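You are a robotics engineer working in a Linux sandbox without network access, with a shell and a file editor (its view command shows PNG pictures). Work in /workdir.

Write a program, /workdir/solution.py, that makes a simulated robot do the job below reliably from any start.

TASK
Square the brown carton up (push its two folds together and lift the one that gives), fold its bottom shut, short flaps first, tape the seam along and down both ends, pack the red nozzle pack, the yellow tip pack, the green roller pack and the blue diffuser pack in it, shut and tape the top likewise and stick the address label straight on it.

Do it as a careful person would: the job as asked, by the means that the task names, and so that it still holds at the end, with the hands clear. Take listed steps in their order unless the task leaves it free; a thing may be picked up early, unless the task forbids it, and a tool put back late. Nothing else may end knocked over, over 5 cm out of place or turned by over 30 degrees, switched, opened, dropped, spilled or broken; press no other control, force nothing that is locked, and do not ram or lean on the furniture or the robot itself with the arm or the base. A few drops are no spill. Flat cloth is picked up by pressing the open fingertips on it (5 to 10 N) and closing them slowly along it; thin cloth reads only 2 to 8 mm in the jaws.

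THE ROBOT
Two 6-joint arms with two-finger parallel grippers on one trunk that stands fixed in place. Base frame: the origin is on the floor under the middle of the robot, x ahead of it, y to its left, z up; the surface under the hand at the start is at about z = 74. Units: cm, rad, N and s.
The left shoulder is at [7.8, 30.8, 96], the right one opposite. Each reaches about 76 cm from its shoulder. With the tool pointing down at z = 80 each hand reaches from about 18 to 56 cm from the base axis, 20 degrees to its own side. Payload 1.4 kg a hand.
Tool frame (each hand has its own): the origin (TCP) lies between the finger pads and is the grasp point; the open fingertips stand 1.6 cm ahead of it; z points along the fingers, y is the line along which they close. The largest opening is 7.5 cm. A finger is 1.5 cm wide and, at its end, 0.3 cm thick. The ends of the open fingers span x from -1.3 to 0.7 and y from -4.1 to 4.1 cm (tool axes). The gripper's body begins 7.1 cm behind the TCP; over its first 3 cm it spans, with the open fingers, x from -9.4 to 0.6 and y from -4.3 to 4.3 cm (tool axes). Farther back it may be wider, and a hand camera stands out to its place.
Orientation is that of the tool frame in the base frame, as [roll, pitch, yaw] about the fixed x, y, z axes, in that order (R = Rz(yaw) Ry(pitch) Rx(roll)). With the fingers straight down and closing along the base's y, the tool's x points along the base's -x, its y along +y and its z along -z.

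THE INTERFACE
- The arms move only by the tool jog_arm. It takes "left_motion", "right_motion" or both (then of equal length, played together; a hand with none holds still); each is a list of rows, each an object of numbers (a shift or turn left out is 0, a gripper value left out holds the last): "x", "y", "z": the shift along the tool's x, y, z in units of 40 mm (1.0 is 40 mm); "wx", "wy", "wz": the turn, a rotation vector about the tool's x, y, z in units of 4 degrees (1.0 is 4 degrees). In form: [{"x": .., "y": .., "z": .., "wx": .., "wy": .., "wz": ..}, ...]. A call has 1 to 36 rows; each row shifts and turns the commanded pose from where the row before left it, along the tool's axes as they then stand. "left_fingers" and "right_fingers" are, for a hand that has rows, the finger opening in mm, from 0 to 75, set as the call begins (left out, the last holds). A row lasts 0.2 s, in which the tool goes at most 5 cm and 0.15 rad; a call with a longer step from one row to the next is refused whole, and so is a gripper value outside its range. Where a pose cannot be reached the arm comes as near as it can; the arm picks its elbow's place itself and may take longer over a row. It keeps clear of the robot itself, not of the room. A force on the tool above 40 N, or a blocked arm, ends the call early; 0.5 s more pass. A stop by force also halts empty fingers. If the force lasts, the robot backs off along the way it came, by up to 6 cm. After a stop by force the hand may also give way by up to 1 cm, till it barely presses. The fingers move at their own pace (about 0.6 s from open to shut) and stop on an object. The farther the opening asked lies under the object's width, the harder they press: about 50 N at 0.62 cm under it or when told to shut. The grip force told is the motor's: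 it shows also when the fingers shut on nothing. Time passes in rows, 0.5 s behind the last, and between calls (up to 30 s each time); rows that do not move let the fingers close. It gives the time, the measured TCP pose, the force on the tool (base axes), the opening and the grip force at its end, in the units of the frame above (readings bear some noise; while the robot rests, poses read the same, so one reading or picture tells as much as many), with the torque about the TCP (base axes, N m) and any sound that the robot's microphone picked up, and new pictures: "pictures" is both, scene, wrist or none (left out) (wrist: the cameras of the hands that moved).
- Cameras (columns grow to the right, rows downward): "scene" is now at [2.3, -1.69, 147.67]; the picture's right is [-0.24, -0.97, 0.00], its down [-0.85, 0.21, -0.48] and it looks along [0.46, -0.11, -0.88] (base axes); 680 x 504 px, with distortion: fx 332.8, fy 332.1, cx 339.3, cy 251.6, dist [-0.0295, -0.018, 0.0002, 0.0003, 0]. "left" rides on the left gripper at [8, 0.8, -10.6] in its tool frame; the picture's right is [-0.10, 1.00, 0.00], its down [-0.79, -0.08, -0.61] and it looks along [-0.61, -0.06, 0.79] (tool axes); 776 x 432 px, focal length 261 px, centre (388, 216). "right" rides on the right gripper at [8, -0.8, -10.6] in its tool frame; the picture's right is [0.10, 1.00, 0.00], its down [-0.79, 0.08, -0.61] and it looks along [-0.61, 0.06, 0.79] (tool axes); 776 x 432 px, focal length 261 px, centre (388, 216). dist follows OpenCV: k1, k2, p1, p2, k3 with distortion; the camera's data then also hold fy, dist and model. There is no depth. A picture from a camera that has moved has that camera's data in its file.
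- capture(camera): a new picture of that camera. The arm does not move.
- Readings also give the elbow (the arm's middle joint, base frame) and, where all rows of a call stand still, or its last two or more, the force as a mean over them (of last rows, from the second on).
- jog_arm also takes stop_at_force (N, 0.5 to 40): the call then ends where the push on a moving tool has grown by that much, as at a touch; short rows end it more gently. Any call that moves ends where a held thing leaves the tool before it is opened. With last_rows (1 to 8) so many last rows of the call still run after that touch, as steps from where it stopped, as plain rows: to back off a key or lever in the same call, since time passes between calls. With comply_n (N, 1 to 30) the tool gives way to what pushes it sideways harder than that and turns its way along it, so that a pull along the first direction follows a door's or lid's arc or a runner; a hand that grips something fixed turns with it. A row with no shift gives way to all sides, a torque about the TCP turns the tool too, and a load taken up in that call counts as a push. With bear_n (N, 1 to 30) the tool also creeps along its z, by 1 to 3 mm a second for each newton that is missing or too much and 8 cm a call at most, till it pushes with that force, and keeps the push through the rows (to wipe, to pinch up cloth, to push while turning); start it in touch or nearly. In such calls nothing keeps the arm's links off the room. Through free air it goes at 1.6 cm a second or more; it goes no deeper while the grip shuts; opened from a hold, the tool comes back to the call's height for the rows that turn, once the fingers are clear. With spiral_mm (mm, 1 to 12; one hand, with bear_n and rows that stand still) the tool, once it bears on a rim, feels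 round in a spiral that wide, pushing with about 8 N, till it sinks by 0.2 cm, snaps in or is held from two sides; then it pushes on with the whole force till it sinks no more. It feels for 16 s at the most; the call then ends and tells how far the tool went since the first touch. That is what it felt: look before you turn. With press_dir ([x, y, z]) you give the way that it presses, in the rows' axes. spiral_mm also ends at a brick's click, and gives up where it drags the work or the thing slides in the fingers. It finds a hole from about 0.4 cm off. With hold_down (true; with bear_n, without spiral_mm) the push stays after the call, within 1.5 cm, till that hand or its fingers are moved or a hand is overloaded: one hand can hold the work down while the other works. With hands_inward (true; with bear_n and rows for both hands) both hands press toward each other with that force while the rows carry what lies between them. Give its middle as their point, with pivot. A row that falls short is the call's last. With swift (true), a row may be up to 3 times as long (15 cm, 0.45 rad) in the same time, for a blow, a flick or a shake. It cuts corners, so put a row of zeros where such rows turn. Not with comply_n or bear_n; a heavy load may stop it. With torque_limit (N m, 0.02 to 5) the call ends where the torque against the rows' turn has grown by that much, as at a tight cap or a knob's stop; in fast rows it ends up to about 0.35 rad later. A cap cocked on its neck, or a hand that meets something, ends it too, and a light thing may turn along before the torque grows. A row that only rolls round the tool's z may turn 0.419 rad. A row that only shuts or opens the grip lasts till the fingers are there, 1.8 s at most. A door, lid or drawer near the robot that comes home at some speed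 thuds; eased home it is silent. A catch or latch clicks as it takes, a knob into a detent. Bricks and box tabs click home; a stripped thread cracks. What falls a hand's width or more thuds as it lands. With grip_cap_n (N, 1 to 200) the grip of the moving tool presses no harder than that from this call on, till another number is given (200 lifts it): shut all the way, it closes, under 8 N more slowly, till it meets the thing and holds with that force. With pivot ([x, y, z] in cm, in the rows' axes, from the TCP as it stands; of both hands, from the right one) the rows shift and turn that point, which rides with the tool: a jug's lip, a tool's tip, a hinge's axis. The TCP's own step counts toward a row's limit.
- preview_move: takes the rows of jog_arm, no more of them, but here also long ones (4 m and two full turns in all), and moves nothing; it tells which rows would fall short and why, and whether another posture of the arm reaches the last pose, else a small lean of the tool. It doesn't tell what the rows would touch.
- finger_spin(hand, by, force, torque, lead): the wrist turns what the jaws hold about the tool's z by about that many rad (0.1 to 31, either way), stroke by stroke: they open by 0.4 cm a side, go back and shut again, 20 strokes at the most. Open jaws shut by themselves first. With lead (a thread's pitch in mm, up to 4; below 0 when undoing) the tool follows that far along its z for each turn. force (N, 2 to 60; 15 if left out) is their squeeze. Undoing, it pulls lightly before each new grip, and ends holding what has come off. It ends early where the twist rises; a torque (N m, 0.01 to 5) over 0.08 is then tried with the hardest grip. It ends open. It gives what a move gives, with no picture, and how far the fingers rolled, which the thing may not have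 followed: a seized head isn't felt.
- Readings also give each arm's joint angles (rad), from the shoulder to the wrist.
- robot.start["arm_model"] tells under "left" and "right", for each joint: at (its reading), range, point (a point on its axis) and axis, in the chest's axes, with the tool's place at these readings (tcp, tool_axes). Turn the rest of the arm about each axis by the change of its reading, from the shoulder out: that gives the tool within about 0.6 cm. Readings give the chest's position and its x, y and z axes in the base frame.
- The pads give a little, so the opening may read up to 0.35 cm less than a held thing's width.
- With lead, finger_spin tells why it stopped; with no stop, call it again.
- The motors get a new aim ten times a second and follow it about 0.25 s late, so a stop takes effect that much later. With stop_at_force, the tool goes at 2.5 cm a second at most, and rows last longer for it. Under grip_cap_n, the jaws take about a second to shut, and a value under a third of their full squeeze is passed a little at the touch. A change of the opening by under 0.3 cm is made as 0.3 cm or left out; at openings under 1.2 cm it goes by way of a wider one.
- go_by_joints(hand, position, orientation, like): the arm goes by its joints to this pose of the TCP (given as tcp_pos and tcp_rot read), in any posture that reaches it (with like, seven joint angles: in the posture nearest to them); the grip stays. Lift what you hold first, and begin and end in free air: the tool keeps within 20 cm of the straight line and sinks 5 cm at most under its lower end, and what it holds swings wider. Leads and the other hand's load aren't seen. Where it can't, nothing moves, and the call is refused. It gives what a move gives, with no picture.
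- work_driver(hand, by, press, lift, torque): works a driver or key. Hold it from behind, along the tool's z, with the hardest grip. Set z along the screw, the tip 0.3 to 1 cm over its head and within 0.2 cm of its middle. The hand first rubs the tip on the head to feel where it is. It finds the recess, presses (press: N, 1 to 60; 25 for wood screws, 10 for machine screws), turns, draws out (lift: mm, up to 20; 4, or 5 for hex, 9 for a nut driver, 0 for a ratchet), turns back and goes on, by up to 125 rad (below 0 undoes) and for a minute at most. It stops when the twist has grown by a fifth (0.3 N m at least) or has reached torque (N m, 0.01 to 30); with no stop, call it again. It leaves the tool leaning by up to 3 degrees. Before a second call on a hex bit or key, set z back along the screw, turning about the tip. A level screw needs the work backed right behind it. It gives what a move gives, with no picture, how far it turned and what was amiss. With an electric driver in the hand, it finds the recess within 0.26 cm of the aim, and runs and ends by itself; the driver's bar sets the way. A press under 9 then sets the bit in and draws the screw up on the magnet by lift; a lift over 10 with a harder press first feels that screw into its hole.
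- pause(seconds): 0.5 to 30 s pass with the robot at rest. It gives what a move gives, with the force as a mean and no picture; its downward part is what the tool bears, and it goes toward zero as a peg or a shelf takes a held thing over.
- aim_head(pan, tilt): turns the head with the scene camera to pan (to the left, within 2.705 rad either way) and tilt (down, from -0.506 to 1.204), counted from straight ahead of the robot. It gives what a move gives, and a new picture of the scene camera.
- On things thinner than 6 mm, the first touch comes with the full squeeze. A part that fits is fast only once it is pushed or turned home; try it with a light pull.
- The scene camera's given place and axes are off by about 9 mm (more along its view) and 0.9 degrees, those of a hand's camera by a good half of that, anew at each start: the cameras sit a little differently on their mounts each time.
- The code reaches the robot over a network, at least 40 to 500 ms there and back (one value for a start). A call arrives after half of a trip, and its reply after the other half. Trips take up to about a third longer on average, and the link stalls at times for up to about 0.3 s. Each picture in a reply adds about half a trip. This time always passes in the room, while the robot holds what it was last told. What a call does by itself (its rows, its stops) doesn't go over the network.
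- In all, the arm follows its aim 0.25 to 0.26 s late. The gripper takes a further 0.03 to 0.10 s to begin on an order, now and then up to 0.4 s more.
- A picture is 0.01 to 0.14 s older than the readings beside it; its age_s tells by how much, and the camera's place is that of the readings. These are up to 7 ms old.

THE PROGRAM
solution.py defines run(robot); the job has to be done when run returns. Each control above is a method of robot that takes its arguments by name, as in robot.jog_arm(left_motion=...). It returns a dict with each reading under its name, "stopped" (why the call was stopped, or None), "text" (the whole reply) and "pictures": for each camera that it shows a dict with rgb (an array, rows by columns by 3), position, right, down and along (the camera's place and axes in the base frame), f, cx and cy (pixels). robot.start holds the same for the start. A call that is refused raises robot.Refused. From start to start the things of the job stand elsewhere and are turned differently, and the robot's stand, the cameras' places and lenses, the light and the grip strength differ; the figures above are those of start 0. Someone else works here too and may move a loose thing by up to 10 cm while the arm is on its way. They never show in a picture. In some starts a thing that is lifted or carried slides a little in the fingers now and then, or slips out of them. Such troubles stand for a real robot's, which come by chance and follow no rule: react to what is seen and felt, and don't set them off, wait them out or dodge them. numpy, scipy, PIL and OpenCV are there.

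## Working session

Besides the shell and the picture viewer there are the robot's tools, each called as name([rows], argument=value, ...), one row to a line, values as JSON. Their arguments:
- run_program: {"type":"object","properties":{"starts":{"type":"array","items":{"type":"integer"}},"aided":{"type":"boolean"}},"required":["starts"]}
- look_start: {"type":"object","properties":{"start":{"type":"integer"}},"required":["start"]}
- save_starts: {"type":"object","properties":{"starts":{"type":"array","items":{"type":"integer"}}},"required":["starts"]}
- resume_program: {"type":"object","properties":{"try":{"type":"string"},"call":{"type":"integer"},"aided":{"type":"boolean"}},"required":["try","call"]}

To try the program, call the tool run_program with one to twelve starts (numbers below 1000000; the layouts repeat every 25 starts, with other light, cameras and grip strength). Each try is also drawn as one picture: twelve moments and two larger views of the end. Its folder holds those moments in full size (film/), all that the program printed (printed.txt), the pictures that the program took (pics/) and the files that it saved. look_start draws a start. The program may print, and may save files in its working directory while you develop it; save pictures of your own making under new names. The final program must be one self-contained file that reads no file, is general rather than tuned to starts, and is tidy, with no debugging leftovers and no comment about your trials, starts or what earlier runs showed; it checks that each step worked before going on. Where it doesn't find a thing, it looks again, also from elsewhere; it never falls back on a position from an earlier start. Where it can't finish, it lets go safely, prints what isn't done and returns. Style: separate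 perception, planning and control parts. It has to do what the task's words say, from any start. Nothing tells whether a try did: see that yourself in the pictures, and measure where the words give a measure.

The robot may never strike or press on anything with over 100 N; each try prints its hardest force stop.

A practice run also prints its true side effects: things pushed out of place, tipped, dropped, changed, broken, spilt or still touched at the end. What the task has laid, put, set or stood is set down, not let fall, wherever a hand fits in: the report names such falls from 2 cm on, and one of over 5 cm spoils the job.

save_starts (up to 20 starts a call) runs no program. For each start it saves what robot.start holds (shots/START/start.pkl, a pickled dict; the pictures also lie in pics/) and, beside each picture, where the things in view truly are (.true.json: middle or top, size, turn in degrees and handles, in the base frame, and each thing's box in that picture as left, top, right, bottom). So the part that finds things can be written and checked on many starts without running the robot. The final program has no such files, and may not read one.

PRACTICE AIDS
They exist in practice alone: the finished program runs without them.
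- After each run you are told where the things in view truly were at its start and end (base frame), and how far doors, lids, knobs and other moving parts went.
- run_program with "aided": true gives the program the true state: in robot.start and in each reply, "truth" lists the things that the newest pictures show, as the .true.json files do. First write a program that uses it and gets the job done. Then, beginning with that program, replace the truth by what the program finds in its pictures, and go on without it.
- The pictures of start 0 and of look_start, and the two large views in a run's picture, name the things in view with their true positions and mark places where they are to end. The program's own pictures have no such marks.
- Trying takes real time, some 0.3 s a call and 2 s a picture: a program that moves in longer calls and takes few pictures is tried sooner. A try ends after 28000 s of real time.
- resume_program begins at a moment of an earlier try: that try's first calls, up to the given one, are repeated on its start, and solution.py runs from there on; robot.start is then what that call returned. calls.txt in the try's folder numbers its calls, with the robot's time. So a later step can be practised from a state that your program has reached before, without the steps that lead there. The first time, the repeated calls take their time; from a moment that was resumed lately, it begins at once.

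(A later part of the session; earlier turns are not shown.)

run_program(starts=[307,308,312,313,314,315,316,317,318,319,320,321])

```text
start 307: the program ran to its end; ended at 1180 s after 532 calls; force stops 0; side effects: none; picture: runs/123_start307/film.png
truly, at the start (base frame, cm): brown carton middle [47.1, -26.2, 74.2], turned -11.0 degrees; red nozzle pack middle [39.2, -2.4, 75.5], turned -101.0 degrees; brown carton inside top [46.3, -30.6, 81.8], turned -11.0 degrees; yellow tip pack middle [36.7, 19.0, 75.4], turned 133.0 degrees; green roller pack middle [51.5, 20.7, 75.6], turned 102.0 degrees; blue diffuser pack middle [46.3, 9.3, 75.5], turned 16.0 degrees; address label middle [61.9, 1.8, 81.5], turned -108.0 degrees; brown carton left wall middle [43.6, -25.6, 74.8], turned to 2.0 degrees (shut 90.0, open 0.0); brown carton left top flap middle [45.2, -17.2, 74.8], turned to 0.0 degrees (shut 90.0, open 0.0); brown carton left bottom flap middle [42.1, -33.9, 74.8], turned to 0.0 degrees (shut 90.0, open 0.0); brown carton front top flap middle [48.7, -17.5, 74.2], turned to 0.0 degrees (shut 90.0, open 0.0); brown carton front bottom flap middle [45.5, -35.0, 74.2], turned to 0.0 degrees (shut 90.0, open 0.0); brown carton back wall middle [61.8, -29.0, 75.1], turned to 178.0 degrees (shut 90.0, open 0.0); brown carton back top flap middle [63.5, -20.2, 75.1], turned to 0.0 degrees (shut 90.0, open 0.0); brown carton back bottom flap middle [60.2, -37.7, 75.1], turned to 0.0 degrees (shut 90.0, open 0.0); brown carton right top flap middle [66.8, -21.3, 74.4], turned to -0.0 degrees (shut 90.0, open 0.0)
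truly, at the end (base frame, cm): brown carton middle [45.6, -2.8, 79.2], turned -30.0 degrees; red nozzle pack middle [40.1, -11.1, 76.1], turned -32.0 degrees; yellow tip pack middle [50.5, -9.9, 76.1], turned -27.0 degrees; green roller pack middle [46.6, -15.5, 76.3], turned 61.0 degrees; blue diffuser pack middle [43.9, -5.8, 76.0], turned -28.0 degrees; address label middle [42.0, -9.4, 84.5], turned -121.0 degrees; brown carton back wall middle [38.4, -16.4, 79.2], turned to 91.7 degrees (shut 90.0, open 0.0); brown carton back top flap middle [40.3, -13.1, 84.3], turned to 90.2 degrees (shut 90.0, open 0.0)
truly, parts that move: brown carton left wall turns from 90 (shut) to 0 (open) degrees: 2 at the start, 2 to 135 on the way, 88.3 at the end; brown carton left top flap turns from 90 (shut) to 0 (open) degrees: 0 at the start, 0 to 158.8 on the way, 96.5 at the end; brown carton left bottom flap turns from 90 (shut) to 0 (open) degrees: 0 at the start, 0 to 160.8 on the way, 89.7 at the end; brown carton front top flap turns from 90 (shut) to 0 (open) degrees: 0 at the start, -12.6 to 90.4 on the way, 90.4 at the end; brown carton front bottom flap turns from 90 (shut) to 0 (open) degrees: 0 at the start, 0 to 90.5 on the way, 90 at the end; brown carton back wall turns from 90 (shut) to 0 (open) degrees: 178 at the start, 45 to 178 on the way, 91.7 at the end; brown carton back top flap turns from 90 (shut) to 0 (open) degrees: 0 at the start, -24.2 to 90.4 on the way, 90.2 at the end; brown carton back bottom flap turns from 90 (shut) to 0 (open) degrees: 0 at the start, -16.6 to 90.7 on the way, 90 at the end
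The carton is packed, taped and labelled.

start 308: the program ran to its end; ended at 1457 s after 536 calls; force stops 0; side effects: none; picture: runs/123_start308/film.png
truly, at the start (base frame, cm): brown carton middle [54.3, -21.0, 74.2], turned -104.0 degrees; red nozzle pack middle [50.5, 2.1, 75.5], turned 72.0 degrees; brown carton inside top [50.0, -19.9, 81.8], turned -104.0 degrees; yellow tip pack middle [41.5, 15.3, 75.4], turned 116.0 degrees; green roller pack middle [66.7, 19.4, 75.6], turned 170.0 degrees; blue diffuser pack middle [40.7, 4.6, 75.5], turned -149.0 degrees; address label middle [70.0, -2.4, 81.5], turned -72.0 degrees; brown carton front bottom flap middle [45.7, -18.8, 74.2], turned to 0.0 degrees (shut 90.0, open 0.0); brown carton back bottom flap middle [42.0, -33.3, 75.1], turned to 0.0 degrees (shut 90.0, open 0.0); brown carton left bottom flap middle [47.0, -15.5, 74.8], turned to 0.0 degrees (shut 90.0, open 0.0); brown carton back wall middle [50.6, -35.5, 75.1], turned to 178.0 degrees (shut 90.0, open 0.0); brown carton left wall middle [55.2, -17.6, 74.8], turned to 2.0 degrees (shut 90.0, open 0.0); brown carton front top flap middle [62.9, -23.2, 74.2], turned to 0.0 degrees (shut 90.0, open 0.0); brown carton left top flap middle [63.4, -19.7, 74.8], turned to 0.0 degrees (shut 90.0, open 0.0); brown carton back top flap middle [59.2, -37.7, 75.1], turned to 0.0 degrees (shut 90.0, open 0.0)
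truly, at the end (base frame, cm): brown carton middle [47.4, -18.3, 79.2], turned -94.0 degrees; red nozzle pack middle [36.9, -17.5, 76.0], turned 87.0 degrees; yellow tip pack middle [43.3, -26.0, 76.1], turned -92.0 degrees; green roller pack middle [36.1, -24.8, 76.3], turned 86.0 degrees; blue diffuser pack middle [44.1, -18.1, 76.0], turned 84.0 degrees; address label middle [39.2, -18.7, 84.5], turned 175.0 degrees; brown carton right wall middle [38.9, -29.1, 79.2], turned to 88.3 degrees (shut 90.0, open 0.0); brown carton right top flap middle [39.1, -25.3, 83.9], turned to 90.0 degrees (shut 90.0, open 0.0); brown carton back top flap middle [35.9, -17.9, 84.3], turned to 90.1 degrees (shut 90.0, open 0.0); brown carton right bottom flap middle [39.1, -25.3, 74.5], turned to 89.7 degrees (shut 90.0, open 0.0); brown carton back wall middle [32.1, -17.6, 79.2], turned to 91.7 degrees (shut 90.0, open 0.0); brown carton front top flap middle [43.6, -18.1, 84.3], turned to 90.3 degrees (shut 90.0, open 0.0); red tape gun middle [53.4, -59.5, 76.9], turned 20.0 degrees
truly, parts that move: brown carton front bottom flap turns from 90 (shut) to 0 (open) degrees: 0 at the start, -2.5 to 90.6 on the way, 90 at the end; brown carton back bottom flap turns from 90 (shut) to 0 (open) degrees: 0 at the start, -15.2 to 90.7 on the way, 90 at the end; brown carton left bottom flap turns from 90 (shut) to 0 (open) degrees: 0 at the start, 0 to 160.9 on the way, 89.7 at the end; brown carton back wall turns from 90 (shut) to 0 (open) degrees: 178 at the start, 45 to 178 on the way, 91.7 at the end; brown carton left wall turns from 90 (shut) to 0 (open) degrees: 2 at the start, 2 to 135 on the way, 88.3 at the end; brown carton front top flap turns from 90 (shut) to 0 (open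) degrees: 0 at the start, -12.8 to 90.4 on the way, 90.3 at the end; brown carton left top flap turns from 90 (shut) to 0 (open) degrees: 0 at the start, -0.8 to 158.8 on the way, 96.3 at the end; brown carton back top flap turns from 90 (shut) to 0 (open) degrees: 0 at the start, -20.5 to 90.4 on the way, 90.1 at the end
The carton is packed, taped and labelled.

start 312: the program ran to its end; ended at 1231 s after 506 calls; force stops 0; side effects: none; picture: runs/123_start312/film.png
truly, at the start (base frame, cm): brown carton middle [51.0, -14.9, 74.2], turned -57.0 degrees; red nozzle pack middle [40.6, 9.5, 75.5], turned -18.0 degrees; brown carton inside top [47.2, -17.3, 81.8], turned -57.0 degrees; yellow tip pack middle [44.2, 27.4, 75.4], turned 108.0 degrees; green roller pack middle [53.9, 24.8, 75.6], turned 6.0 degrees; blue diffuser pack middle [53.6, 9.7, 75.5], turned 81.0 degrees; address label middle [74.3, 3.9, 81.5], turned -77.0 degrees; brown carton left bottom flap middle [42.0, -16.5, 74.8], turned to 0.0 degrees (shut 90.0, open 0.0); brown carton front bottom flap middle [43.5, -19.7, 74.2], turned to 0.0 degrees (shut 90.0, open 0.0); brown carton left wall middle [49.1, -12.0, 74.8], turned to 2.0 degrees (shut 90.0, open 0.0); brown carton left top flap middle [56.3, -7.4, 74.8], turned to 0.0 degrees (shut 90.0, open 0.0); brown carton front top flap middle [58.5, -10.1, 74.2], turned to 0.0 degrees (shut 90.0, open 0.0); brown carton back bottom flap middle [51.6, -32.3, 75.1], turned to 0.0 degrees (shut 90.0, open 0.0)
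truly, at the end (base frame, cm): brown carton middle [50.6, -15.9, 79.2], turned -92.0 degrees; red nozzle pack middle [40.3, -14.7, 76.1], turned -94.0 degrees; yellow tip pack middle [46.6, -23.1, 76.1], turned 90.0 degrees; green roller pack middle [39.6, -22.1, 76.3], turned -2.0 degrees; blue diffuser pack middle [46.8, -14.8, 76.1], turned 94.0 degrees; address label middle [43.1, -16.3, 84.5], turned 178.0 degrees; brown carton right wall middle [42.5, -26.8, 79.2], turned to 90.2 degrees (shut 90.0, open 0.0); brown carton right top flap middle [42.7, -23.0, 83.9], turned to 90.0 degrees (shut 90.0, open 0.0); brown carton back top flap middle [39.0, -15.4, 84.3], turned to 90.2 degrees (shut 90.0, open 0.0); brown carton back wall middle [35.2, -15.3, 79.2], turned to 89.8 degrees (shut 90.0, open 0.0); brown carton right bottom flap middle [42.7, -23.0, 74.5], turned to 89.7 degrees (shut 90.0, open 0.0)
truly, parts that move: brown carton left bottom flap turns from 90 (shut) to 0 (open) degrees: 0 at the start, 0 to 160.9 on the way, 89.7 at the end; brown carton front bottom flap turns from 90 (shut) to 0 (open) degrees: 0 at the start, -1 to 90.8 on the way, 90 at the end; brown carton left wall turns from 90 (shut) to 0 (open) degrees: 2 at the start, 2 to 135 on the way, 90.2 at the end; brown carton left top flap turns from 90 (shut) to 0 (open) degrees: 0 at the start, 0 to 160.7 on the way, 97.6 at the end; brown carton front top flap turns from 90 (shut) to 0 (open) degrees: 0 at the start, -12.7 to 90.4 on the way, 90.3 at the end; brown carton back bottom flap turns from 90 (shut) to 0 (open) degrees: 0 at the start, -22.9 to 90.9 on the way, 90 at the end; brown carton back top flap turns from 90 (shut) to 0 (open) degrees: 0 at the start, -23.9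 to 90.4 on the way, 90.2 at the end; brown carton back wall turns from 90 (shut) to 0 (open) degrees: 178 at the start, 45 to 178 on the way, 89.8 at the end
The carton is packed, taped and labelled.

start 313: the program ran to its end; ended at 1192 s after 492 calls; force stops 0; side effects: none; picture: runs/123_start313/film.png
truly, at the start (base frame, cm): brown carton middle [42.6, -12.8, 74.2], turned -64.0 degrees; red nozzle pack middle [50.2, 6.9, 75.5], turned 144.0 degrees; brown carton inside top [38.6, -14.8, 81.8], turned -64.0 degrees; yellow tip pack middle [37.4, 23.9, 75.4], turned 150.0 degrees; green roller pack middle [48.7, 28.1, 75.6], turned -153.0 degrees; blue diffuser pack middle [55.7, 18.9, 75.5], turned -148.0 degrees; address label middle [67.7, 6.4, 81.5], turned -106.0 degrees; brown carton left bottom flap middle [33.5, -13.4, 74.8], turned to 0.0 degrees (shut 90.0, open 0.0); brown carton left wall middle [41.1, -9.7, 74.8], turned to 2.0 degrees (shut 90.0, open 0.0); brown carton front bottom flap middle [34.7, -16.7, 74.2], turned to 0.0 degrees (shut 90.0, open 0.0); brown carton left top flap middle [48.7, -5.9, 74.8], turned to 0.0 degrees (shut 90.0, open 0.0); brown carton front top flap middle [50.6, -8.9, 74.2], turned to 0.0 degrees (shut 90.0, open 0.0); brown carton back bottom flap middle [41.3, -30.2, 75.1], turned to 0.0 degrees (shut 90.0, open 0.0); brown carton back wall middle [49.3, -26.3, 75.1], turned to 178.0 degrees (shut 90.0, open 0.0); brown carton back top flap middle [57.2, -22.3, 75.1], turned to 0.0 degrees (shut 90.0, open 0.0); label feeder middle [70.2, 5.6, 77.7], turned -106.0 degrees
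truly, at the end (base frame, cm): brown carton middle [46.0, -3.2, 79.2], turned -31.0 degrees; red nozzle pack middle [40.7, -11.8, 76.0], turned 149.0 degrees; green roller pack middle [46.0, -15.7, 76.3], turned -119.0 degrees; address label middle [42.6, -9.4, 84.5], turned -121.0 degrees; brown carton back wall middle [38.4, -16.6, 79.2], turned to 91.6 degrees (shut 90.0, open 0.0); brown carton back top flap middle [40.3, -13.3, 84.3], turned to 90.1 degrees (shut 90.0, open 0.0)
truly, parts that move: brown carton left bottom flap turns from 90 (shut) to 0 (open) degrees: 0 at the start, 0 to 161.9 on the way, 89.7 at the end; brown carton left wall turns from 90 (shut) to 0 (open) degrees: 2 at the start, 2 to 135 on the way, 88.4 at the end; brown carton front bottom flap turns from 90 (shut) to 0 (open) degrees: 0 at the start, 0 to 90.6 on the way, 90 at the end; brown carton left top flap turns from 90 (shut) to 0 (open) degrees: 0 at the start, 0 to 160.7 on the way, 97.5 at the end; brown carton front top flap turns from 90 (shut) to 0 (open) degrees: 0 at the start, -12 to 90.4 on the way, 90.4 at the end; brown carton back bottom flap turns from 90 (shut) to 0 (open) degrees: 0 at the start, -15.9 to 90.7 on the way, 90 at the end; brown carton back wall turns from 90 (shut) to 0 (open) degrees: 178 at the start, 45 to 178 on the way, 91.6 at the end; brown carton back top flap turns from 90 (shut) to 0 (open) degrees: 0 at the start, -22.9 to 90.4 on the way, 90.1 at the end
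The carton is packed, taped and labelled.

start 314: the program ran to its end; ended at 1257 s after 556 calls; force stops 0; side effects: none; picture: runs/123_start314/film.png
truly, at the start (base frame, cm): brown carton middle [49.0, -18.9, 74.2], turned -79.0 degrees; red nozzle pack middle [37.3, 15.5, 75.5], turned -151.0 degrees; brown carton inside top [44.6, -19.7, 81.8], turned -79.0 degrees; yellow tip pack middle [47.9, 12.0, 75.4], turned -144.0 degrees; green roller pack middle [66.7, -14.6, 75.6], turned 137.0 degrees; blue diffuser pack middle [35.2, -1.5, 75.5], turned -59.0 degrees; address label middle [65.6, 6.8, 81.5], turned -77.0 degrees; brown carton left bottom flap middle [40.0, -17.0, 74.8], turned to 0.0 degrees (shut 90.0, open 0.0); brown carton front bottom flap middle [40.2, -20.5, 74.2], turned to 0.0 degrees (shut 90.0, open 0.0); brown carton left wall middle [48.3, -15.4, 74.8], turned to 2.0 degrees (shut 90.0, open 0.0); brown carton back bottom flap middle [43.0, -35.2, 75.1], turned to 0.0 degrees (shut 90.0, open 0.0); brown carton left top flap middle [56.7, -13.9, 74.8], turned to 0.0 degrees (shut 90.0, open 0.0); brown carton back wall middle [51.7, -33.6, 75.1], turned to 178.0 degrees (shut 90.0, open 0.0); brown carton front top flap middle [57.7, -17.3, 74.2], turned to 0.0 degrees (shut 90.0, open 0.0); brown carton back top flap middle [60.4, -32.0, 75.1], turned to 0.0 degrees (shut 90.0, open 0.0)
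truly, at the end (base frame, cm): brown carton middle [47.9, -22.0, 79.2], turned -75.0 degrees; red nozzle pack middle [37.6, -24.1, 76.0], turned 105.0 degrees; yellow tip pack middle [46.2, -30.3, 76.1], turned 105.0 degrees; green roller pack middle [39.5, -31.2, 76.3], turned 104.0 degrees; blue diffuser pack middle [44.8, -22.7, 76.0], turned 102.0 degrees; address label middle [40.4, -24.6, 84.5], turned -164.0 degrees; brown carton right top flap middle [42.4, -31.1, 83.9], turned to 89.9 degrees (shut 90.0, open 0.0); brown carton back top flap middle [36.8, -24.9, 84.3], turned to 90.1 degrees (shut 90.0, open 0.0); brown carton back wall middle [33.1, -25.9, 79.2], turned to 89.7 degrees (shut 90.0, open 0.0); brown carton right wall middle [43.4, -34.8, 79.2], turned to 90.3 degrees (shut 90.0, open 0.0); brown carton right bottom flap middle [42.4, -31.1, 74.5], turned to 89.7 degrees (shut 90.0, open 0.0); brown carton front top flap middle [44.3, -23.0, 84.3], turned to 90.2 degrees (shut 90.0, open 0.0); brown carton left top flap middle [38.6, -16.8, 83.4], turned to 97.3 degrees (shut 90.0, open 0.0); red tape gun middle [52.6, -60.0, 76.9], turned -11.0 degrees; brown carton left wall middle [37.6, -13.2, 79.2], turned to 90.3 degrees (shut 90.0, open 0.0)
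truly, parts that move: brown carton left bottom flap turns from 90 (shut) to 0 (open) degrees: 0 at the start, 0 to 161.8 on the way, 89.8 at the end; brown carton front bottom flap turns from 90 (shut) to 0 (open) degrees: 0 at the start, 0 to 90.9 on the way, 90 at the end; brown carton left wall turns from 90 (shut) to 0 (open) degrees: 2 at the start, 2 to 135 on the way, 90.3 at the end; brown carton back bottom flap turns from 90 (shut) to 0 (open) degrees: 0 at the start, -15.5 to 90.9 on the way, 90 at the end; brown carton left top flap turns from 90 (shut) to 0 (open) degrees: 0 at the start, 0 to 160.2 on the way, 97.3 at the end; brown carton back wall turns from 90 (shut) to 0 (open) degrees: 178 at the start, 45 to 178 on the way, 89.7 at the end; brown carton front top flap turns from 90 (shut) to 0 (open) degrees: 0 at the start, -15 to 90.3 on the way, 90.2 at the end; brown carton back top flap turns from 90 (shut) to 0 (open) degrees: 0 at the start, -23.1 to 90.4 on the way, 90.1 at the end
The carton is packed, taped and labelled.

start 315: the program ran to its end; ended at 1168 s after 483 calls; force stops 0; side effects: none; picture: runs/123_start315/film.png
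truly, at the start (base frame, cm): brown carton middle [38.2, -24.9, 74.2], turned -48.0 degrees; red nozzle pack middle [36.2, -4.4, 75.5], turned 55.0 degrees; brown carton inside top [34.9, -27.9, 81.8], turned -48.0 degrees; yellow tip pack middle [30.6, 17.5, 75.4], turned 135.0 degrees; green roller pack middle [40.3, 6.1, 75.6], turned -7.0 degrees; blue diffuser pack middle [43.9, 15.0, 75.5], turned -179.0 degrees; address label middle [60.3, -5.0, 81.5], turned -54.0 degrees; brown carton left bottom flap middle [29.5, -27.9, 74.8], turned to 0.0 degrees (shut 90.0, open 0.0); brown carton left wall middle [35.9, -22.3, 74.8], turned to 2.0 degrees (shut 90.0, open 0.0); brown carton front bottom flap middle [31.6, -30.8, 74.2], turned to 0.0 degrees (shut 90.0, open 0.0); brown carton left top flap middle [42.2, -16.6, 74.8], turned to 0.0 degrees (shut 90.0, open 0.0); brown carton front top flap middle [44.8, -19.0, 74.2], turned to 0.0 degrees (shut 90.0, open 0.0); brown carton back bottom flap middle [41.5, -42.0, 75.1], turned to 0.0 degrees (shut 90.0, open 0.0); brown carton back wall middle [48.2, -36.1, 75.1], turned to 178.0 degrees (shut 90.0, open 0.0); brown carton back top flap middle [54.8, -30.2, 75.1], turned to 0.0 degrees (shut 90.0, open 0.0); label feeder middle [62.4, -3.4, 77.7], turned -54.0 degrees
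truly, at the end (base frame, cm): brown carton middle [39.9, -18.0, 79.2], turned -45.0 degrees; red nozzle pack middle [32.5, -24.9, 76.0], turned -43.0 degrees; yellow tip pack middle [42.4, -25.7, 76.1], turned 138.0 degrees; green roller pack middle [37.0, -30.4, 76.3], turned 45.0 degrees; address label middle [34.5, -23.2, 84.5], turned -140.0 degrees; brown carton back wall middle [29.2, -29.1, 79.2], turned to 91.5 degrees (shut 90.0, open 0.0); brown carton back top flap middle [31.9, -26.4, 84.3], turned to 90.0 degrees (shut 90.0, open 0.0); brown carton right top flap middle [39.7, -28.8, 83.9], turned to 90.0 degrees (shut 90.0, open 0.0); brown carton right wall middle [42.4, -31.5, 79.2], turned to 88.5 degrees (shut 90.0, open 0.0); brown carton left top flap middle [29.4, -18.2, 83.5], turned to 96.5 degrees (shut 90.0, open 0.0); brown carton front top flap middle [37.2, -20.7, 84.3], turned to 90.3 degrees (shut 90.0, open 0.0); brown carton right bottom flap middle [39.7, -28.8, 74.5], turned to 89.7 degrees (shut 90.0, open 0.0); brown carton left wall middle [26.7, -15.6, 79.2], turned to 88.5 degrees (shut 90.0, open 0.0); red tape gun middle [54.9, -59.2, 76.9], turned 24.0 degrees
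truly, parts that move: brown carton left bottom flap turns from 90 (shut) to 0 (open) degrees: 0 at the start, 0 to 160.9 on the way, 89.7 at the end; brown carton left wall turns from 90 (shut) to 0 (open) degrees: 2 at the start, 2 to 135 on the way, 88.5 at the end; brown carton front bottom flap turns from 90 (shut) to 0 (open) degrees: 0 at the start, -0.1 to 90.7 on the way, 90 at the end; brown carton left top flap turns from 90 (shut) to 0 (open) degrees: 0 at the start, 0 to 159.1 on the way, 96.5 at the end; brown carton front top flap turns from 90 (shut) to 0 (open) degrees: 0 at the start, -16.5 to 90.4 on the way, 90.3 at the end; brown carton back bottom flap turns from 90 (shut) to 0 (open) degrees: 0 at the start, -21.9 to 90.7 on the way, 90 at the end; brown carton back wall turns from 90 (shut) to 0 (open) degrees: 178 at the start, 45 to 178 on the way, 91.5 at the end; brown carton back top flap turns from 90 (shut) to 0 (open) degrees: 0 at the start, -22.2 to 90.4 on the way, 90 at the end
The carton is packed, taped and labelled.

start 316: the program ran to its end; ended at 1046 s after 434 calls; force stops 0; side effects: none; picture: runs/123_start316/film.png
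truly, at the start (base frame, cm): brown carton middle [48.9, -17.7, 74.2], turned -69.0 degrees; red nozzle pack middle [50.1, 3.7, 75.5], turned 108.0 degrees; brown carton inside top [44.7, -19.3, 81.8], turned -69.0 degrees; yellow tip pack middle [44.4, 15.4, 75.4], turned -96.0 degrees; green roller pack middle [68.2, 2.2, 75.6], turned -80.0 degrees; blue diffuser pack middle [55.7, 16.4, 75.5], turned 139.0 degrees; address label middle [67.0, 20.6, 81.5], turned -104.0 degrees; brown carton left bottom flap middle [39.7, -17.4, 74.8], turned to 0.0 degrees (shut 90.0, open 0.0); brown carton front bottom flap middle [40.6, -20.9, 74.2], turned to 0.0 degrees (shut 90.0, open 0.0); brown carton left wall middle [47.6, -14.4, 74.8], turned to 2.0 degrees (shut 90.0, open 0.0); brown carton left top flap middle [55.6, -11.4, 74.8], turned to 0.0 degrees (shut 90.0, open 0.0); brown carton back bottom flap middle [45.8, -34.9, 75.1], turned to 0.0 degrees (shut 90.0, open 0.0); brown carton front top flap middle [57.2, -14.6, 74.2], turned to 0.0 degrees (shut 90.0, open 0.0); brown carton back wall middle [54.2, -31.8, 75.1], turned to 178.0 degrees (shut 90.0, open 0.0); brown carton back top flap middle [62.5, -28.6, 75.1], turned to 0.0 degrees (shut 90.0, open 0.0)
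truly, at the end (base frame, cm): brown carton middle [54.6, -9.0, 79.2], turned -92.0 degrees; red nozzle pack middle [44.5, -9.1, 76.2], turned -91.0 degrees; brown carton inside top [46.9, -8.7, 74.8], turned -92.0 degrees; yellow tip pack middle [45.9, 30.6, 76.9], turned -103.0 degrees; green roller pack middle [63.8, 37.3, 75.6], turned -135.0 degrees; blue diffuser pack middle [47.8, 25.8, 75.5], turned 180.0 degrees; address label middle [67.0, 20.6, 81.5], turned -104.0 degrees; brown carton right top flap middle [46.5, -20.3, 87.7], turned to -1.4 degrees (shut 90.0, open 0.0); red tape gun middle [55.1, -54.0, 76.9], turned 31.0 degrees; brown carton right wall middle [46.5, -20.2, 79.2], turned to 87.4 degrees (shut 90.0, open 0.0)
truly, parts that move: brown carton left bottom flap turns from 90 (shut) to 0 (open) degrees: 0 at the start, 0 to 161.2 on the way, 89.8 at the end; brown carton front bottom flap turns from 90 (shut) to 0 (open) degrees: 0 at the start, 0 to 90.5 on the way, 90.1 at the end; brown carton left wall turns from 90 (shut) to 0 (open) degrees: 2 at the start, 2 to 135 on the way, 87.4 at the end; brown carton left top flap turns from 90 (shut) to 0 (open) degrees: 0 at the start, 0 to 0 on the way, -0 at the end; brown carton back bottom flap turns from 90 (shut) to 0 (open) degrees: 0 at the start, -14.7 to 90.7 on the way, 90 at the end; brown carton front top flap turns from 90 (shut) to 0 (open) degrees: 0 at the start, -0.6 to 7.5 on the way, 0.1 at the end; brown carton back wall turns from 90 (shut) to 0 (open) degrees: 178 at the start, 45 to 178 on the way, 92.6 at the end; brown carton back top flap turns from 90 (shut) to 0 (open) degrees: 0 at the start, -0.5 to 4.7 on the way, 1 at the end
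Stopped because the yellow pack is not seen in the box. Not done: packing the yellow pack, packing the green pack, packing the blue pack, folding its top shut, taping its top, putting the tape gun back, sticking the label on.

start 317: the program ran to its end; ended at 1180 s after 531 calls; force stops 1, the hardest at 40 N; side effects: none; picture: runs/123_start317/film.png
truly, at the start (base frame, cm): red nozzle pack middle [42.6, 23.9, 75.5], turned 118.0 degrees; brown carton inside top [47.0, -17.5, 81.8], turned -90.0 degrees; yellow tip pack middle [62.0, 0.1, 75.4], turned 83.0 degrees; green roller pack middle [53.8, 16.9, 75.6], turned -129.0 degrees; blue diffuser pack middle [68.7, -9.2, 75.5], turned 124.0 degrees; address label middle [69.0, 8.0, 81.5], turned -90.0 degrees; brown carton left bottom flap middle [43.0, -14.0, 74.8], turned to 0.0 degrees (shut 90.0, open 0.0); brown carton front bottom flap middle [42.6, -17.5, 74.2], turned to 0.0 degrees (shut 90.0, open 0.0); brown carton back bottom flap middle [42.6, -32.5, 75.1], turned to 0.0 degrees (shut 90.0, open 0.0); brown carton left wall middle [51.5, -14.0, 74.8], turned to 2.0 degrees (shut 90.0, open 0.0); brown carton back wall middle [51.5, -32.5, 75.1], turned to 178.0 degrees (shut 90.0, open 0.0); brown carton left top flap middle [60.0, -14.0, 74.8], turned to 0.0 degrees (shut 90.0, open 0.0); brown carton front top flap middle [60.4, -17.5, 74.2], turned to 0.0 degrees (shut 90.0, open 0.0); brown carton back top flap middle [60.4, -32.5, 75.1], turned to 0.0 degrees (shut 90.0, open 0.0)
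truly, at the end (base frame, cm): brown carton middle [51.2, -18.2, 79.2], turned -92.0 degrees; red nozzle pack middle [40.6, -17.5, 76.0], turned 90.0 degrees; yellow tip pack middle [47.5, -25.2, 76.1], turned -89.0 degrees; green roller pack middle [40.4, -24.4, 76.3], turned 178.0 degrees; blue diffuser pack middle [47.4, -17.5, 76.0], turned 93.0 degrees; address label middle [43.6, -18.8, 84.5], turned 178.0 degrees; brown carton right wall middle [43.0, -29.3, 79.2], turned to 88.3 degrees (shut 90.0, open 0.0); brown carton right top flap middle [43.1, -25.4, 83.9], turned to 90.2 degrees (shut 90.0, open 0.0); brown carton back top flap middle [39.7, -18.1, 84.3], turned to 90.2 degrees (shut 90.0, open 0.0); brown carton back wall middle [35.8, -18.0, 79.2], turned to 91.7 degrees (shut 90.0, open 0.0); brown carton right bottom flap middle [43.1, -25.4, 74.5], turned to 89.7 degrees (shut 90.0, open 0.0); red tape gun middle [54.7, -58.6, 76.9], turned 9.0 degrees; brown carton front top flap middle [47.4, -18.0, 84.3], turned to 90.3 degrees (shut 90.0, open 0.0)
truly, parts that move: brown carton left bottom flap turns from 90 (shut) to 0 (open) degrees: 0 at the start, 0 to 162.4 on the way, 89.7 at the end; brown carton front bottom flap turns from 90 (shut) to 0 (open) degrees: 0 at the start, 0 to 90.5 on the way, 90 at the end; brown carton back bottom flap turns from 90 (shut) to 0 (open) degrees: 0 at the start, -15.2 to 90.9 on the way, 90 at the end; brown carton left wall turns from 90 (shut) to 0 (open) degrees: 2 at the start, 2 to 135 on the way, 88.3 at the end; brown carton back wall turns from 90 (shut) to 0 (open) degrees: 178 at the start, 45 to 178 on the way, 91.7 at the end; brown carton left top flap turns from 90 (shut) to 0 (open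) degrees: 0 at the start, 0 to 160.1 on the way, 97.3 at the end; brown carton front top flap turns from 90 (shut) to 0 (open) degrees: 0 at the start, -13.4 to 90.5 on the way, 90.3 at the end; brown carton back top flap turns from 90 (shut) to 0 (open) degrees: 0 at the start, -23.4 to 90.4 on the way, 90.2 at the end
The carton is packed, taped and labelled.

start 318: the program ran to its end; ended at 1283 s after 508 calls; force stops 0; side effects: none; picture: runs/123_start318/film.png
truly, at the start (base frame, cm): brown carton middle [46.3, -6.3, 74.2], turned -85.0 degrees; red nozzle pack middle [40.7, 12.2, 75.5], turned 122.0 degrees; brown carton inside top [41.9, -6.7, 81.8], turned -85.0 degrees; yellow tip pack middle [50.1, 12.5, 75.4], turned -120.0 degrees; green roller pack middle [60.4, 5.2, 75.6], turned 100.0 degrees; blue diffuser pack middle [50.0, 23.7, 75.5], turned 115.0 degrees; address label middle [71.9, 14.8, 81.5], turned -66.0 degrees; brown carton front bottom flap middle [37.5, -7.1, 74.2], turned to 0.0 degrees (shut 90.0, open 0.0); brown carton left bottom flap middle [37.5, -3.5, 74.8], turned to 0.0 degrees (shut 90.0, open 0.0); brown carton back bottom flap middle [38.7, -22.0, 75.1], turned to 0.0 degrees (shut 90.0, open 0.0); brown carton left wall middle [46.0, -2.8, 74.8], turned to 2.0 degrees (shut 90.0, open 0.0); brown carton back wall middle [47.6, -21.2, 75.1], turned to 178.0 degrees (shut 90.0, open 0.0); brown carton left top flap middle [54.5, -2.1, 74.8], turned to 0.0 degrees (shut 90.0, open 0.0); brown carton front top flap middle [55.2, -5.5, 74.2], turned to 0.0 degrees (shut 90.0, open 0.0); brown carton back top flap middle [56.4, -20.5, 75.1], turned to 0.0 degrees (shut 90.0, open 0.0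)
truly, at the end (base frame, cm): red nozzle pack middle [40.5, -11.5, 76.1], turned -92.0 degrees; yellow tip pack middle [46.9, -19.7, 76.1], turned -91.0 degrees; green roller pack middle [39.8, -18.9, 76.3], turned 88.0 degrees; blue diffuser pack middle [47.2, -12.0, 76.0], turned 88.0 degrees; address label middle [43.4, -12.6, 84.5], turned 179.0 degrees; brown carton right wall middle [42.6, -23.3, 79.2], turned to 88.3 degrees (shut 90.0, open 0.0); brown carton right top flap middle [42.7, -19.5, 83.9], turned to 90.0 degrees (shut 90.0, open 0.0); brown carton right bottom flap middle [42.7, -19.5, 74.5], turned to 89.7 degrees (shut 90.0, open 0.0); brown carton back top flap middle [39.2, -12.2, 84.3], turned to 90.1 degrees (shut 90.0, open 0.0); red tape gun middle [57.6, -49.2, 76.9], turned 34.0 degrees
truly, parts that move: brown carton front bottom flap turns from 90 (shut) to 0 (open) degrees: 0 at the start, 0 to 90.5 on the way, 90 at the end; brown carton left bottom flap turns from 90 (shut) to 0 (open) degrees: 0 at the start, 0 to 161.3 on the way, 89.7 at the end; brown carton back bottom flap turns from 90 (shut) to 0 (open) degrees: 0 at the start, -16.2 to 90.8 on the way, 90 at the end; brown carton left wall turns from 90 (shut) to 0 (open) degrees: 2 at the start, 2 to 135 on the way, 88.3 at the end; brown carton back wall turns from 90 (shut) to 0 (open) degrees: 178 at the start, 45 to 178 on the way, 91.7 at the end; brown carton left top flap turns from 90 (shut) to 0 (open) degrees: 0 at the start, 0 to 159.8 on the way, 97.1 at the end; brown carton front top flap turns from 90 (shut) to 0 (open) degrees: 0 at the start, -11.6 to 90.4 on the way, 90.3 at the end; brown carton back top flap turns from 90 (shut) to 0 (open) degrees: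 0 at the start, -21.1 to 90.4 on the way, 90.1 at the end
The carton is packed, taped and labelled.

start 319: the program ran to its end; ended at 1184 s after 530 calls; force stops 0; side effects: none; picture: runs/123_start319/film.png
truly, at the start (base frame, cm): brown carton middle [43.6, -10.1, 74.2], turned -88.0 degrees; red nozzle pack middle [45.2, 6.9, 75.5], turned -94.0 degrees; brown carton inside top [39.1, -10.3, 81.8], turned -88.0 degrees; yellow tip pack middle [47.6, 27.0, 75.4], turned 78.0 degrees; green roller pack middle [44.8, 17.9, 75.6], turned -47.0 degrees; blue diffuser pack middle [66.9, -4.1, 75.5], turned -14.0 degrees; address label middle [63.7, 25.1, 81.5], turned -81.0 degrees; brown carton front bottom flap middle [34.7, -10.5, 74.2], turned to 0.0 degrees (shut 90.0, open 0.0); brown carton left bottom flap middle [35.0, -7.0, 74.8], turned to 0.0 degrees (shut 90.0, open 0.0); brown carton back bottom flap middle [35.3, -25.5, 75.1], turned to 0.0 degrees (shut 90.0, open 0.0); brown carton left wall middle [43.4, -6.6, 74.8], turned to 2.0 degrees (shut 90.0, open 0.0); brown carton back wall middle [44.2, -25.1, 75.1], turned to 178.0 degrees (shut 90.0, open 0.0); brown carton left top flap middle [51.9, -6.3, 74.8], turned to 0.0 degrees (shut 90.0, open 0.0); brown carton front top flap middle [52.5, -9.8, 74.2], turned to 0.0 degrees (shut 90.0, open 0.0); brown carton back top flap middle [53.1, -24.8, 75.1], turned to 0.0 degrees (shut 90.0, open 0.0)
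truly, at the end (base frame, cm): red nozzle pack middle [39.7, -12.0, 76.0], turned -90.0 degrees; yellow tip pack middle [46.2, -19.9, 76.1], turned -90.0 degrees; green roller pack middle [39.2, -19.3, 76.3], turned -1.0 degrees; blue diffuser pack middle [46.4, -12.2, 76.0], turned -90.0 degrees; address label middle [42.3, -12.7, 84.5], turned -180.0 degrees; brown carton right wall middle [41.9, -23.5, 79.2], turned to 88.3 degrees (shut 90.0, open 0.0); brown carton right top flap middle [41.9, -19.7, 83.9], turned to 90.0 degrees (shut 90.0, open 0.0); brown carton back top flap middle [38.3, -12.4, 84.3], turned to 90.2 degrees (shut 90.0, open 0.0); brown carton right bottom flap middle [41.9, -19.7, 74.5], turned to 89.7 degrees (shut 90.0, open 0.0); brown carton back wall middle [34.5, -12.3, 79.2], turned to 91.7 degrees (shut 90.0, open 0.0)
truly, parts that move: brown carton front bottom flap turns from 90 (shut) to 0 (open) degrees: 0 at the start, -1.4 to 90.5 on the way, 90 at the end; brown carton left bottom flap turns from 90 (shut) to 0 (open) degrees: 0 at the start, 0 to 161.2 on the way, 89.7 at the end; brown carton back bottom flap turns from 90 (shut) to 0 (open) degrees: 0 at the start, -15.8 to 90.7 on the way, 90 at the end; brown carton left wall turns from 90 (shut) to 0 (open) degrees: 2 at the start, 2 to 135 on the way, 88.3 at the end; brown carton back wall turns from 90 (shut) to 0 (open) degrees: 178 at the start, 45 to 178 on the way, 91.7 at the end; brown carton left top flap turns from 90 (shut) to 0 (open) degrees: 0 at the start, 0 to 159.2 on the way, 96.6 at the end; brown carton front top flap turns from 90 (shut) to 0 (open) degrees: 0 at the start, -14.5 to 90.4 on the way, 90.3 at the end; brown carton back top flap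 turns from 90 (shut) to 0 (open) degrees: 0 at the start, -22 to 90.3 on the way, 90.2 at the end
The carton is packed, taped and labelled.

start 320: the program ran to its end; ended at 1279 s after 544 calls; force stops 0; side effects: none; picture: runs/123_start320/film.png
truly, at the start (base frame, cm): brown carton middle [51.5, -17.5, 74.2], turned -90.0 degrees; red nozzle pack middle [39.9, 13.5, 75.5], turned -89.0 degrees; brown carton inside top [47.0, -17.5, 81.8], turned -90.0 degrees; yellow tip pack middle [57.7, 21.5, 75.4], turned 88.0 degrees; green roller pack middle [46.9, 3.8, 75.6], turned 91.0 degrees; blue diffuser pack middle [49.9, 22.9, 75.5], turned 149.0 degrees; address label middle [69.0, 8.0, 81.5], turned -90.0 degrees; brown carton front bottom flap middle [42.6, -17.5, 74.2], turned to 0.0 degrees (shut 90.0, open 0.0); brown carton left bottom flap middle [43.0, -14.0, 74.8], turned to 0.0 degrees (shut 90.0, open 0.0); brown carton back bottom flap middle [42.6, -32.5, 75.1], turned to 0.0 degrees (shut 90.0, open 0.0); brown carton left wall middle [51.5, -14.0, 74.8], turned to 2.0 degrees (shut 90.0, open 0.0); brown carton back wall middle [51.5, -32.5, 75.1], turned to 178.0 degrees (shut 90.0, open 0.0); brown carton left top flap middle [60.0, -14.0, 74.8], turned to 0.0 degrees (shut 90.0, open 0.0); brown carton front top flap middle [60.4, -17.5, 74.2], turned to 0.0 degrees (shut 90.0, open 0.0); brown carton back top flap middle [60.4, -32.5, 75.1], turned to 0.0 degrees (shut 90.0, open 0.0)
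truly, at the end (base frame, cm): brown carton middle [50.9, -18.4, 79.2], turned -93.0 degrees; red nozzle pack middle [40.6, -17.6, 76.0], turned 88.0 degrees; yellow tip pack middle [46.9, -25.6, 76.1], turned 89.0 degrees; green roller pack middle [40.1, -25.3, 76.3], turned -2.0 degrees; blue diffuser pack middle [47.1, -17.7, 76.0], turned 93.0 degrees; address label middle [43.5, -19.0, 84.5], turned 178.0 degrees; brown carton right wall middle [42.6, -29.3, 79.2], turned to 88.4 degrees (shut 90.0, open 0.0); brown carton right top flap middle [42.7, -25.5, 83.9], turned to 90.0 degrees (shut 90.0, open 0.0); brown carton back top flap middle [39.3, -18.1, 84.3], turned to 90.1 degrees (shut 90.0, open 0.0); brown carton back wall middle [35.5, -17.9, 79.2], turned to 91.6 degrees (shut 90.0, open 0.0); brown carton right bottom flap middle [42.7, -25.5, 74.5], turned to 89.7 degrees (shut 90.0, open 0.0); red tape gun middle [54.4, -58.5, 76.9], turned 8.0 degrees; brown carton front top flap middle [47.1, -18.2, 84.3], turned to 90.3 degrees (shut 90.0, open 0.0)
truly, parts that move: brown carton front bottom flap turns from 90 (shut) to 0 (open) degrees: 0 at the start, -1.5 to 90.6 on the way, 90 at the end; brown carton left bottom flap turns from 90 (shut) to 0 (open) degrees: 0 at the start, 0 to 161.1 on the way, 89.7 at the end; brown carton back bottom flap turns from 90 (shut) to 0 (open) degrees: 0 at the start, -21.8 to 90.8 on the way, 90 at the end; brown carton left wall turns from 90 (shut) to 0 (open) degrees: 2 at the start, 2 to 135 on the way, 88.4 at the end; brown carton back wall turns from 90 (shut) to 0 (open) degrees: 178 at the start, 45 to 178 on the way, 91.6 at the end; brown carton left top flap turns from 90 (shut) to 0 (open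) degrees: 0 at the start, 0 to 159.1 on the way, 96.6 at the end; brown carton front top flap turns from 90 (shut) to 0 (open) degrees: 0 at the start, -13.1 to 90.4 on the way, 90.3 at the end; brown carton back top flap turns from 90 (shut) to 0 (open) degrees: 0 at the start, -23.3 to 90.3 on the way, 90.1 at the end
The carton is packed, taped and labelled.

start 321: the program ran to its end; ended at 1322 s after 543 calls; force stops 0; side effects: none; picture: runs/123_start321/film.png
truly, at the start (base frame, cm): brown carton middle [46.5, -22.5, 74.2], turned -90.0 degrees; red nozzle pack middle [39.3, -2.3, 75.5], turned 34.0 degrees; brown carton inside top [42.0, -22.5, 81.8], turned -90.0 degrees; yellow tip pack middle [62.8, -7.9, 75.4], turned -168.0 degrees; green roller pack middle [42.2, 18.9, 75.6], turned -144.0 degrees; blue diffuser pack middle [52.8, 14.6, 75.5], turned 102.0 degrees; address label middle [64.0, 3.0, 81.5], turned -90.0 degrees; brown carton left bottom flap middle [38.0, -19.0, 74.8], turned to 0.0 degrees (shut 90.0, open 0.0); brown carton front bottom flap middle [37.6, -22.5, 74.2], turned to 0.0 degrees (shut 90.0, open 0.0); brown carton left wall middle [46.5, -19.0, 74.8], turned to 2.0 degrees (shut 90.0, open 0.0); brown carton back bottom flap middle [37.6, -37.5, 75.1], turned to 0.0 degrees (shut 90.0, open 0.0); brown carton back wall middle [46.5, -37.5, 75.1], turned to 178.0 degrees (shut 90.0, open 0.0); brown carton left top flap middle [55.0, -19.0, 74.8], turned to 0.0 degrees (shut 90.0, open 0.0); brown carton front top flap middle [55.4, -22.5, 74.2], turned to 0.0 degrees (shut 90.0, open 0.0); brown carton back top flap middle [55.4, -37.5, 75.1], turned to 0.0 degrees (shut 90.0, open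 0.0); label feeder middle [66.6, 3.0, 77.7], turned -90.0 degrees
truly, at the end (base frame, cm): brown carton middle [50.5, -21.9, 79.2], turned -94.0 degrees; red nozzle pack middle [40.1, -20.9, 76.0], turned 87.0 degrees; yellow tip pack middle [46.2, -29.2, 76.1], turned 89.0 degrees; green roller pack middle [39.3, -28.3, 76.3], turned -4.0 degrees; address label middle [43.1, -22.2, 84.5], turned 177.0 degrees; brown carton right top flap middle [42.3, -28.8, 83.9], turned to 90.0 degrees (shut 90.0, open 0.0); brown carton right wall middle [42.0, -32.6, 79.2], turned to 89.5 degrees (shut 90.0, open 0.0); brown carton back top flap middle [39.0, -21.2, 84.3], turned to 90.1 degrees (shut 90.0, open 0.0); brown carton back wall middle [35.1, -20.9, 79.2], turned to 90.5 degrees (shut 90.0, open 0.0); brown carton right bottom flap middle [42.3, -28.8, 74.5], turned to 89.7 degrees (shut 90.0, open 0.0); red tape gun middle [48.1, -62.8, 76.9], turned 9.0 degrees; brown carton front top flap middle [46.7, -21.6, 84.3], turned to 90.3 degrees (shut 90.0, open 0.0)
truly, parts that move: brown carton left bottom flap turns from 90 (shut) to 0 (open) degrees: 0 at the start, 0 to 162.1 on the way, 89.8 at the end; brown carton front bottom flap turns from 90 (shut) to 0 (open) degrees: 0 at the start, 0 to 90.9 on the way, 90 at the end; brown carton left wall turns from 90 (shut) to 0 (open) degrees: 2 at the start, 2 to 135 on the way, 89.5 at the end; brown carton back bottom flap turns from 90 (shut) to 0 (open) degrees: 0 at the start, -15.5 to 91 on the way, 90 at the end; brown carton back wall turns from 90 (shut) to 0 (open) degrees: 178 at the start, 45 to 178 on the way, 90.5 at the end; brown carton left top flap turns from 90 (shut) to 0 (open) degrees: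 0 at the start, 0 to 160 on the way, 97.2 at the end; brown carton front top flap turns from 90 (shut) to 0 (open) degrees: 0 at the start, -13.4 to 90.4 on the way, 90.3 at the end; brown carton back top flap turns from 90 (shut) to 0 (open) degrees: 0 at the start, -24.3 to 90.4 on the way, 90.1 at the end
The carton is packed, taped and labelled.
```

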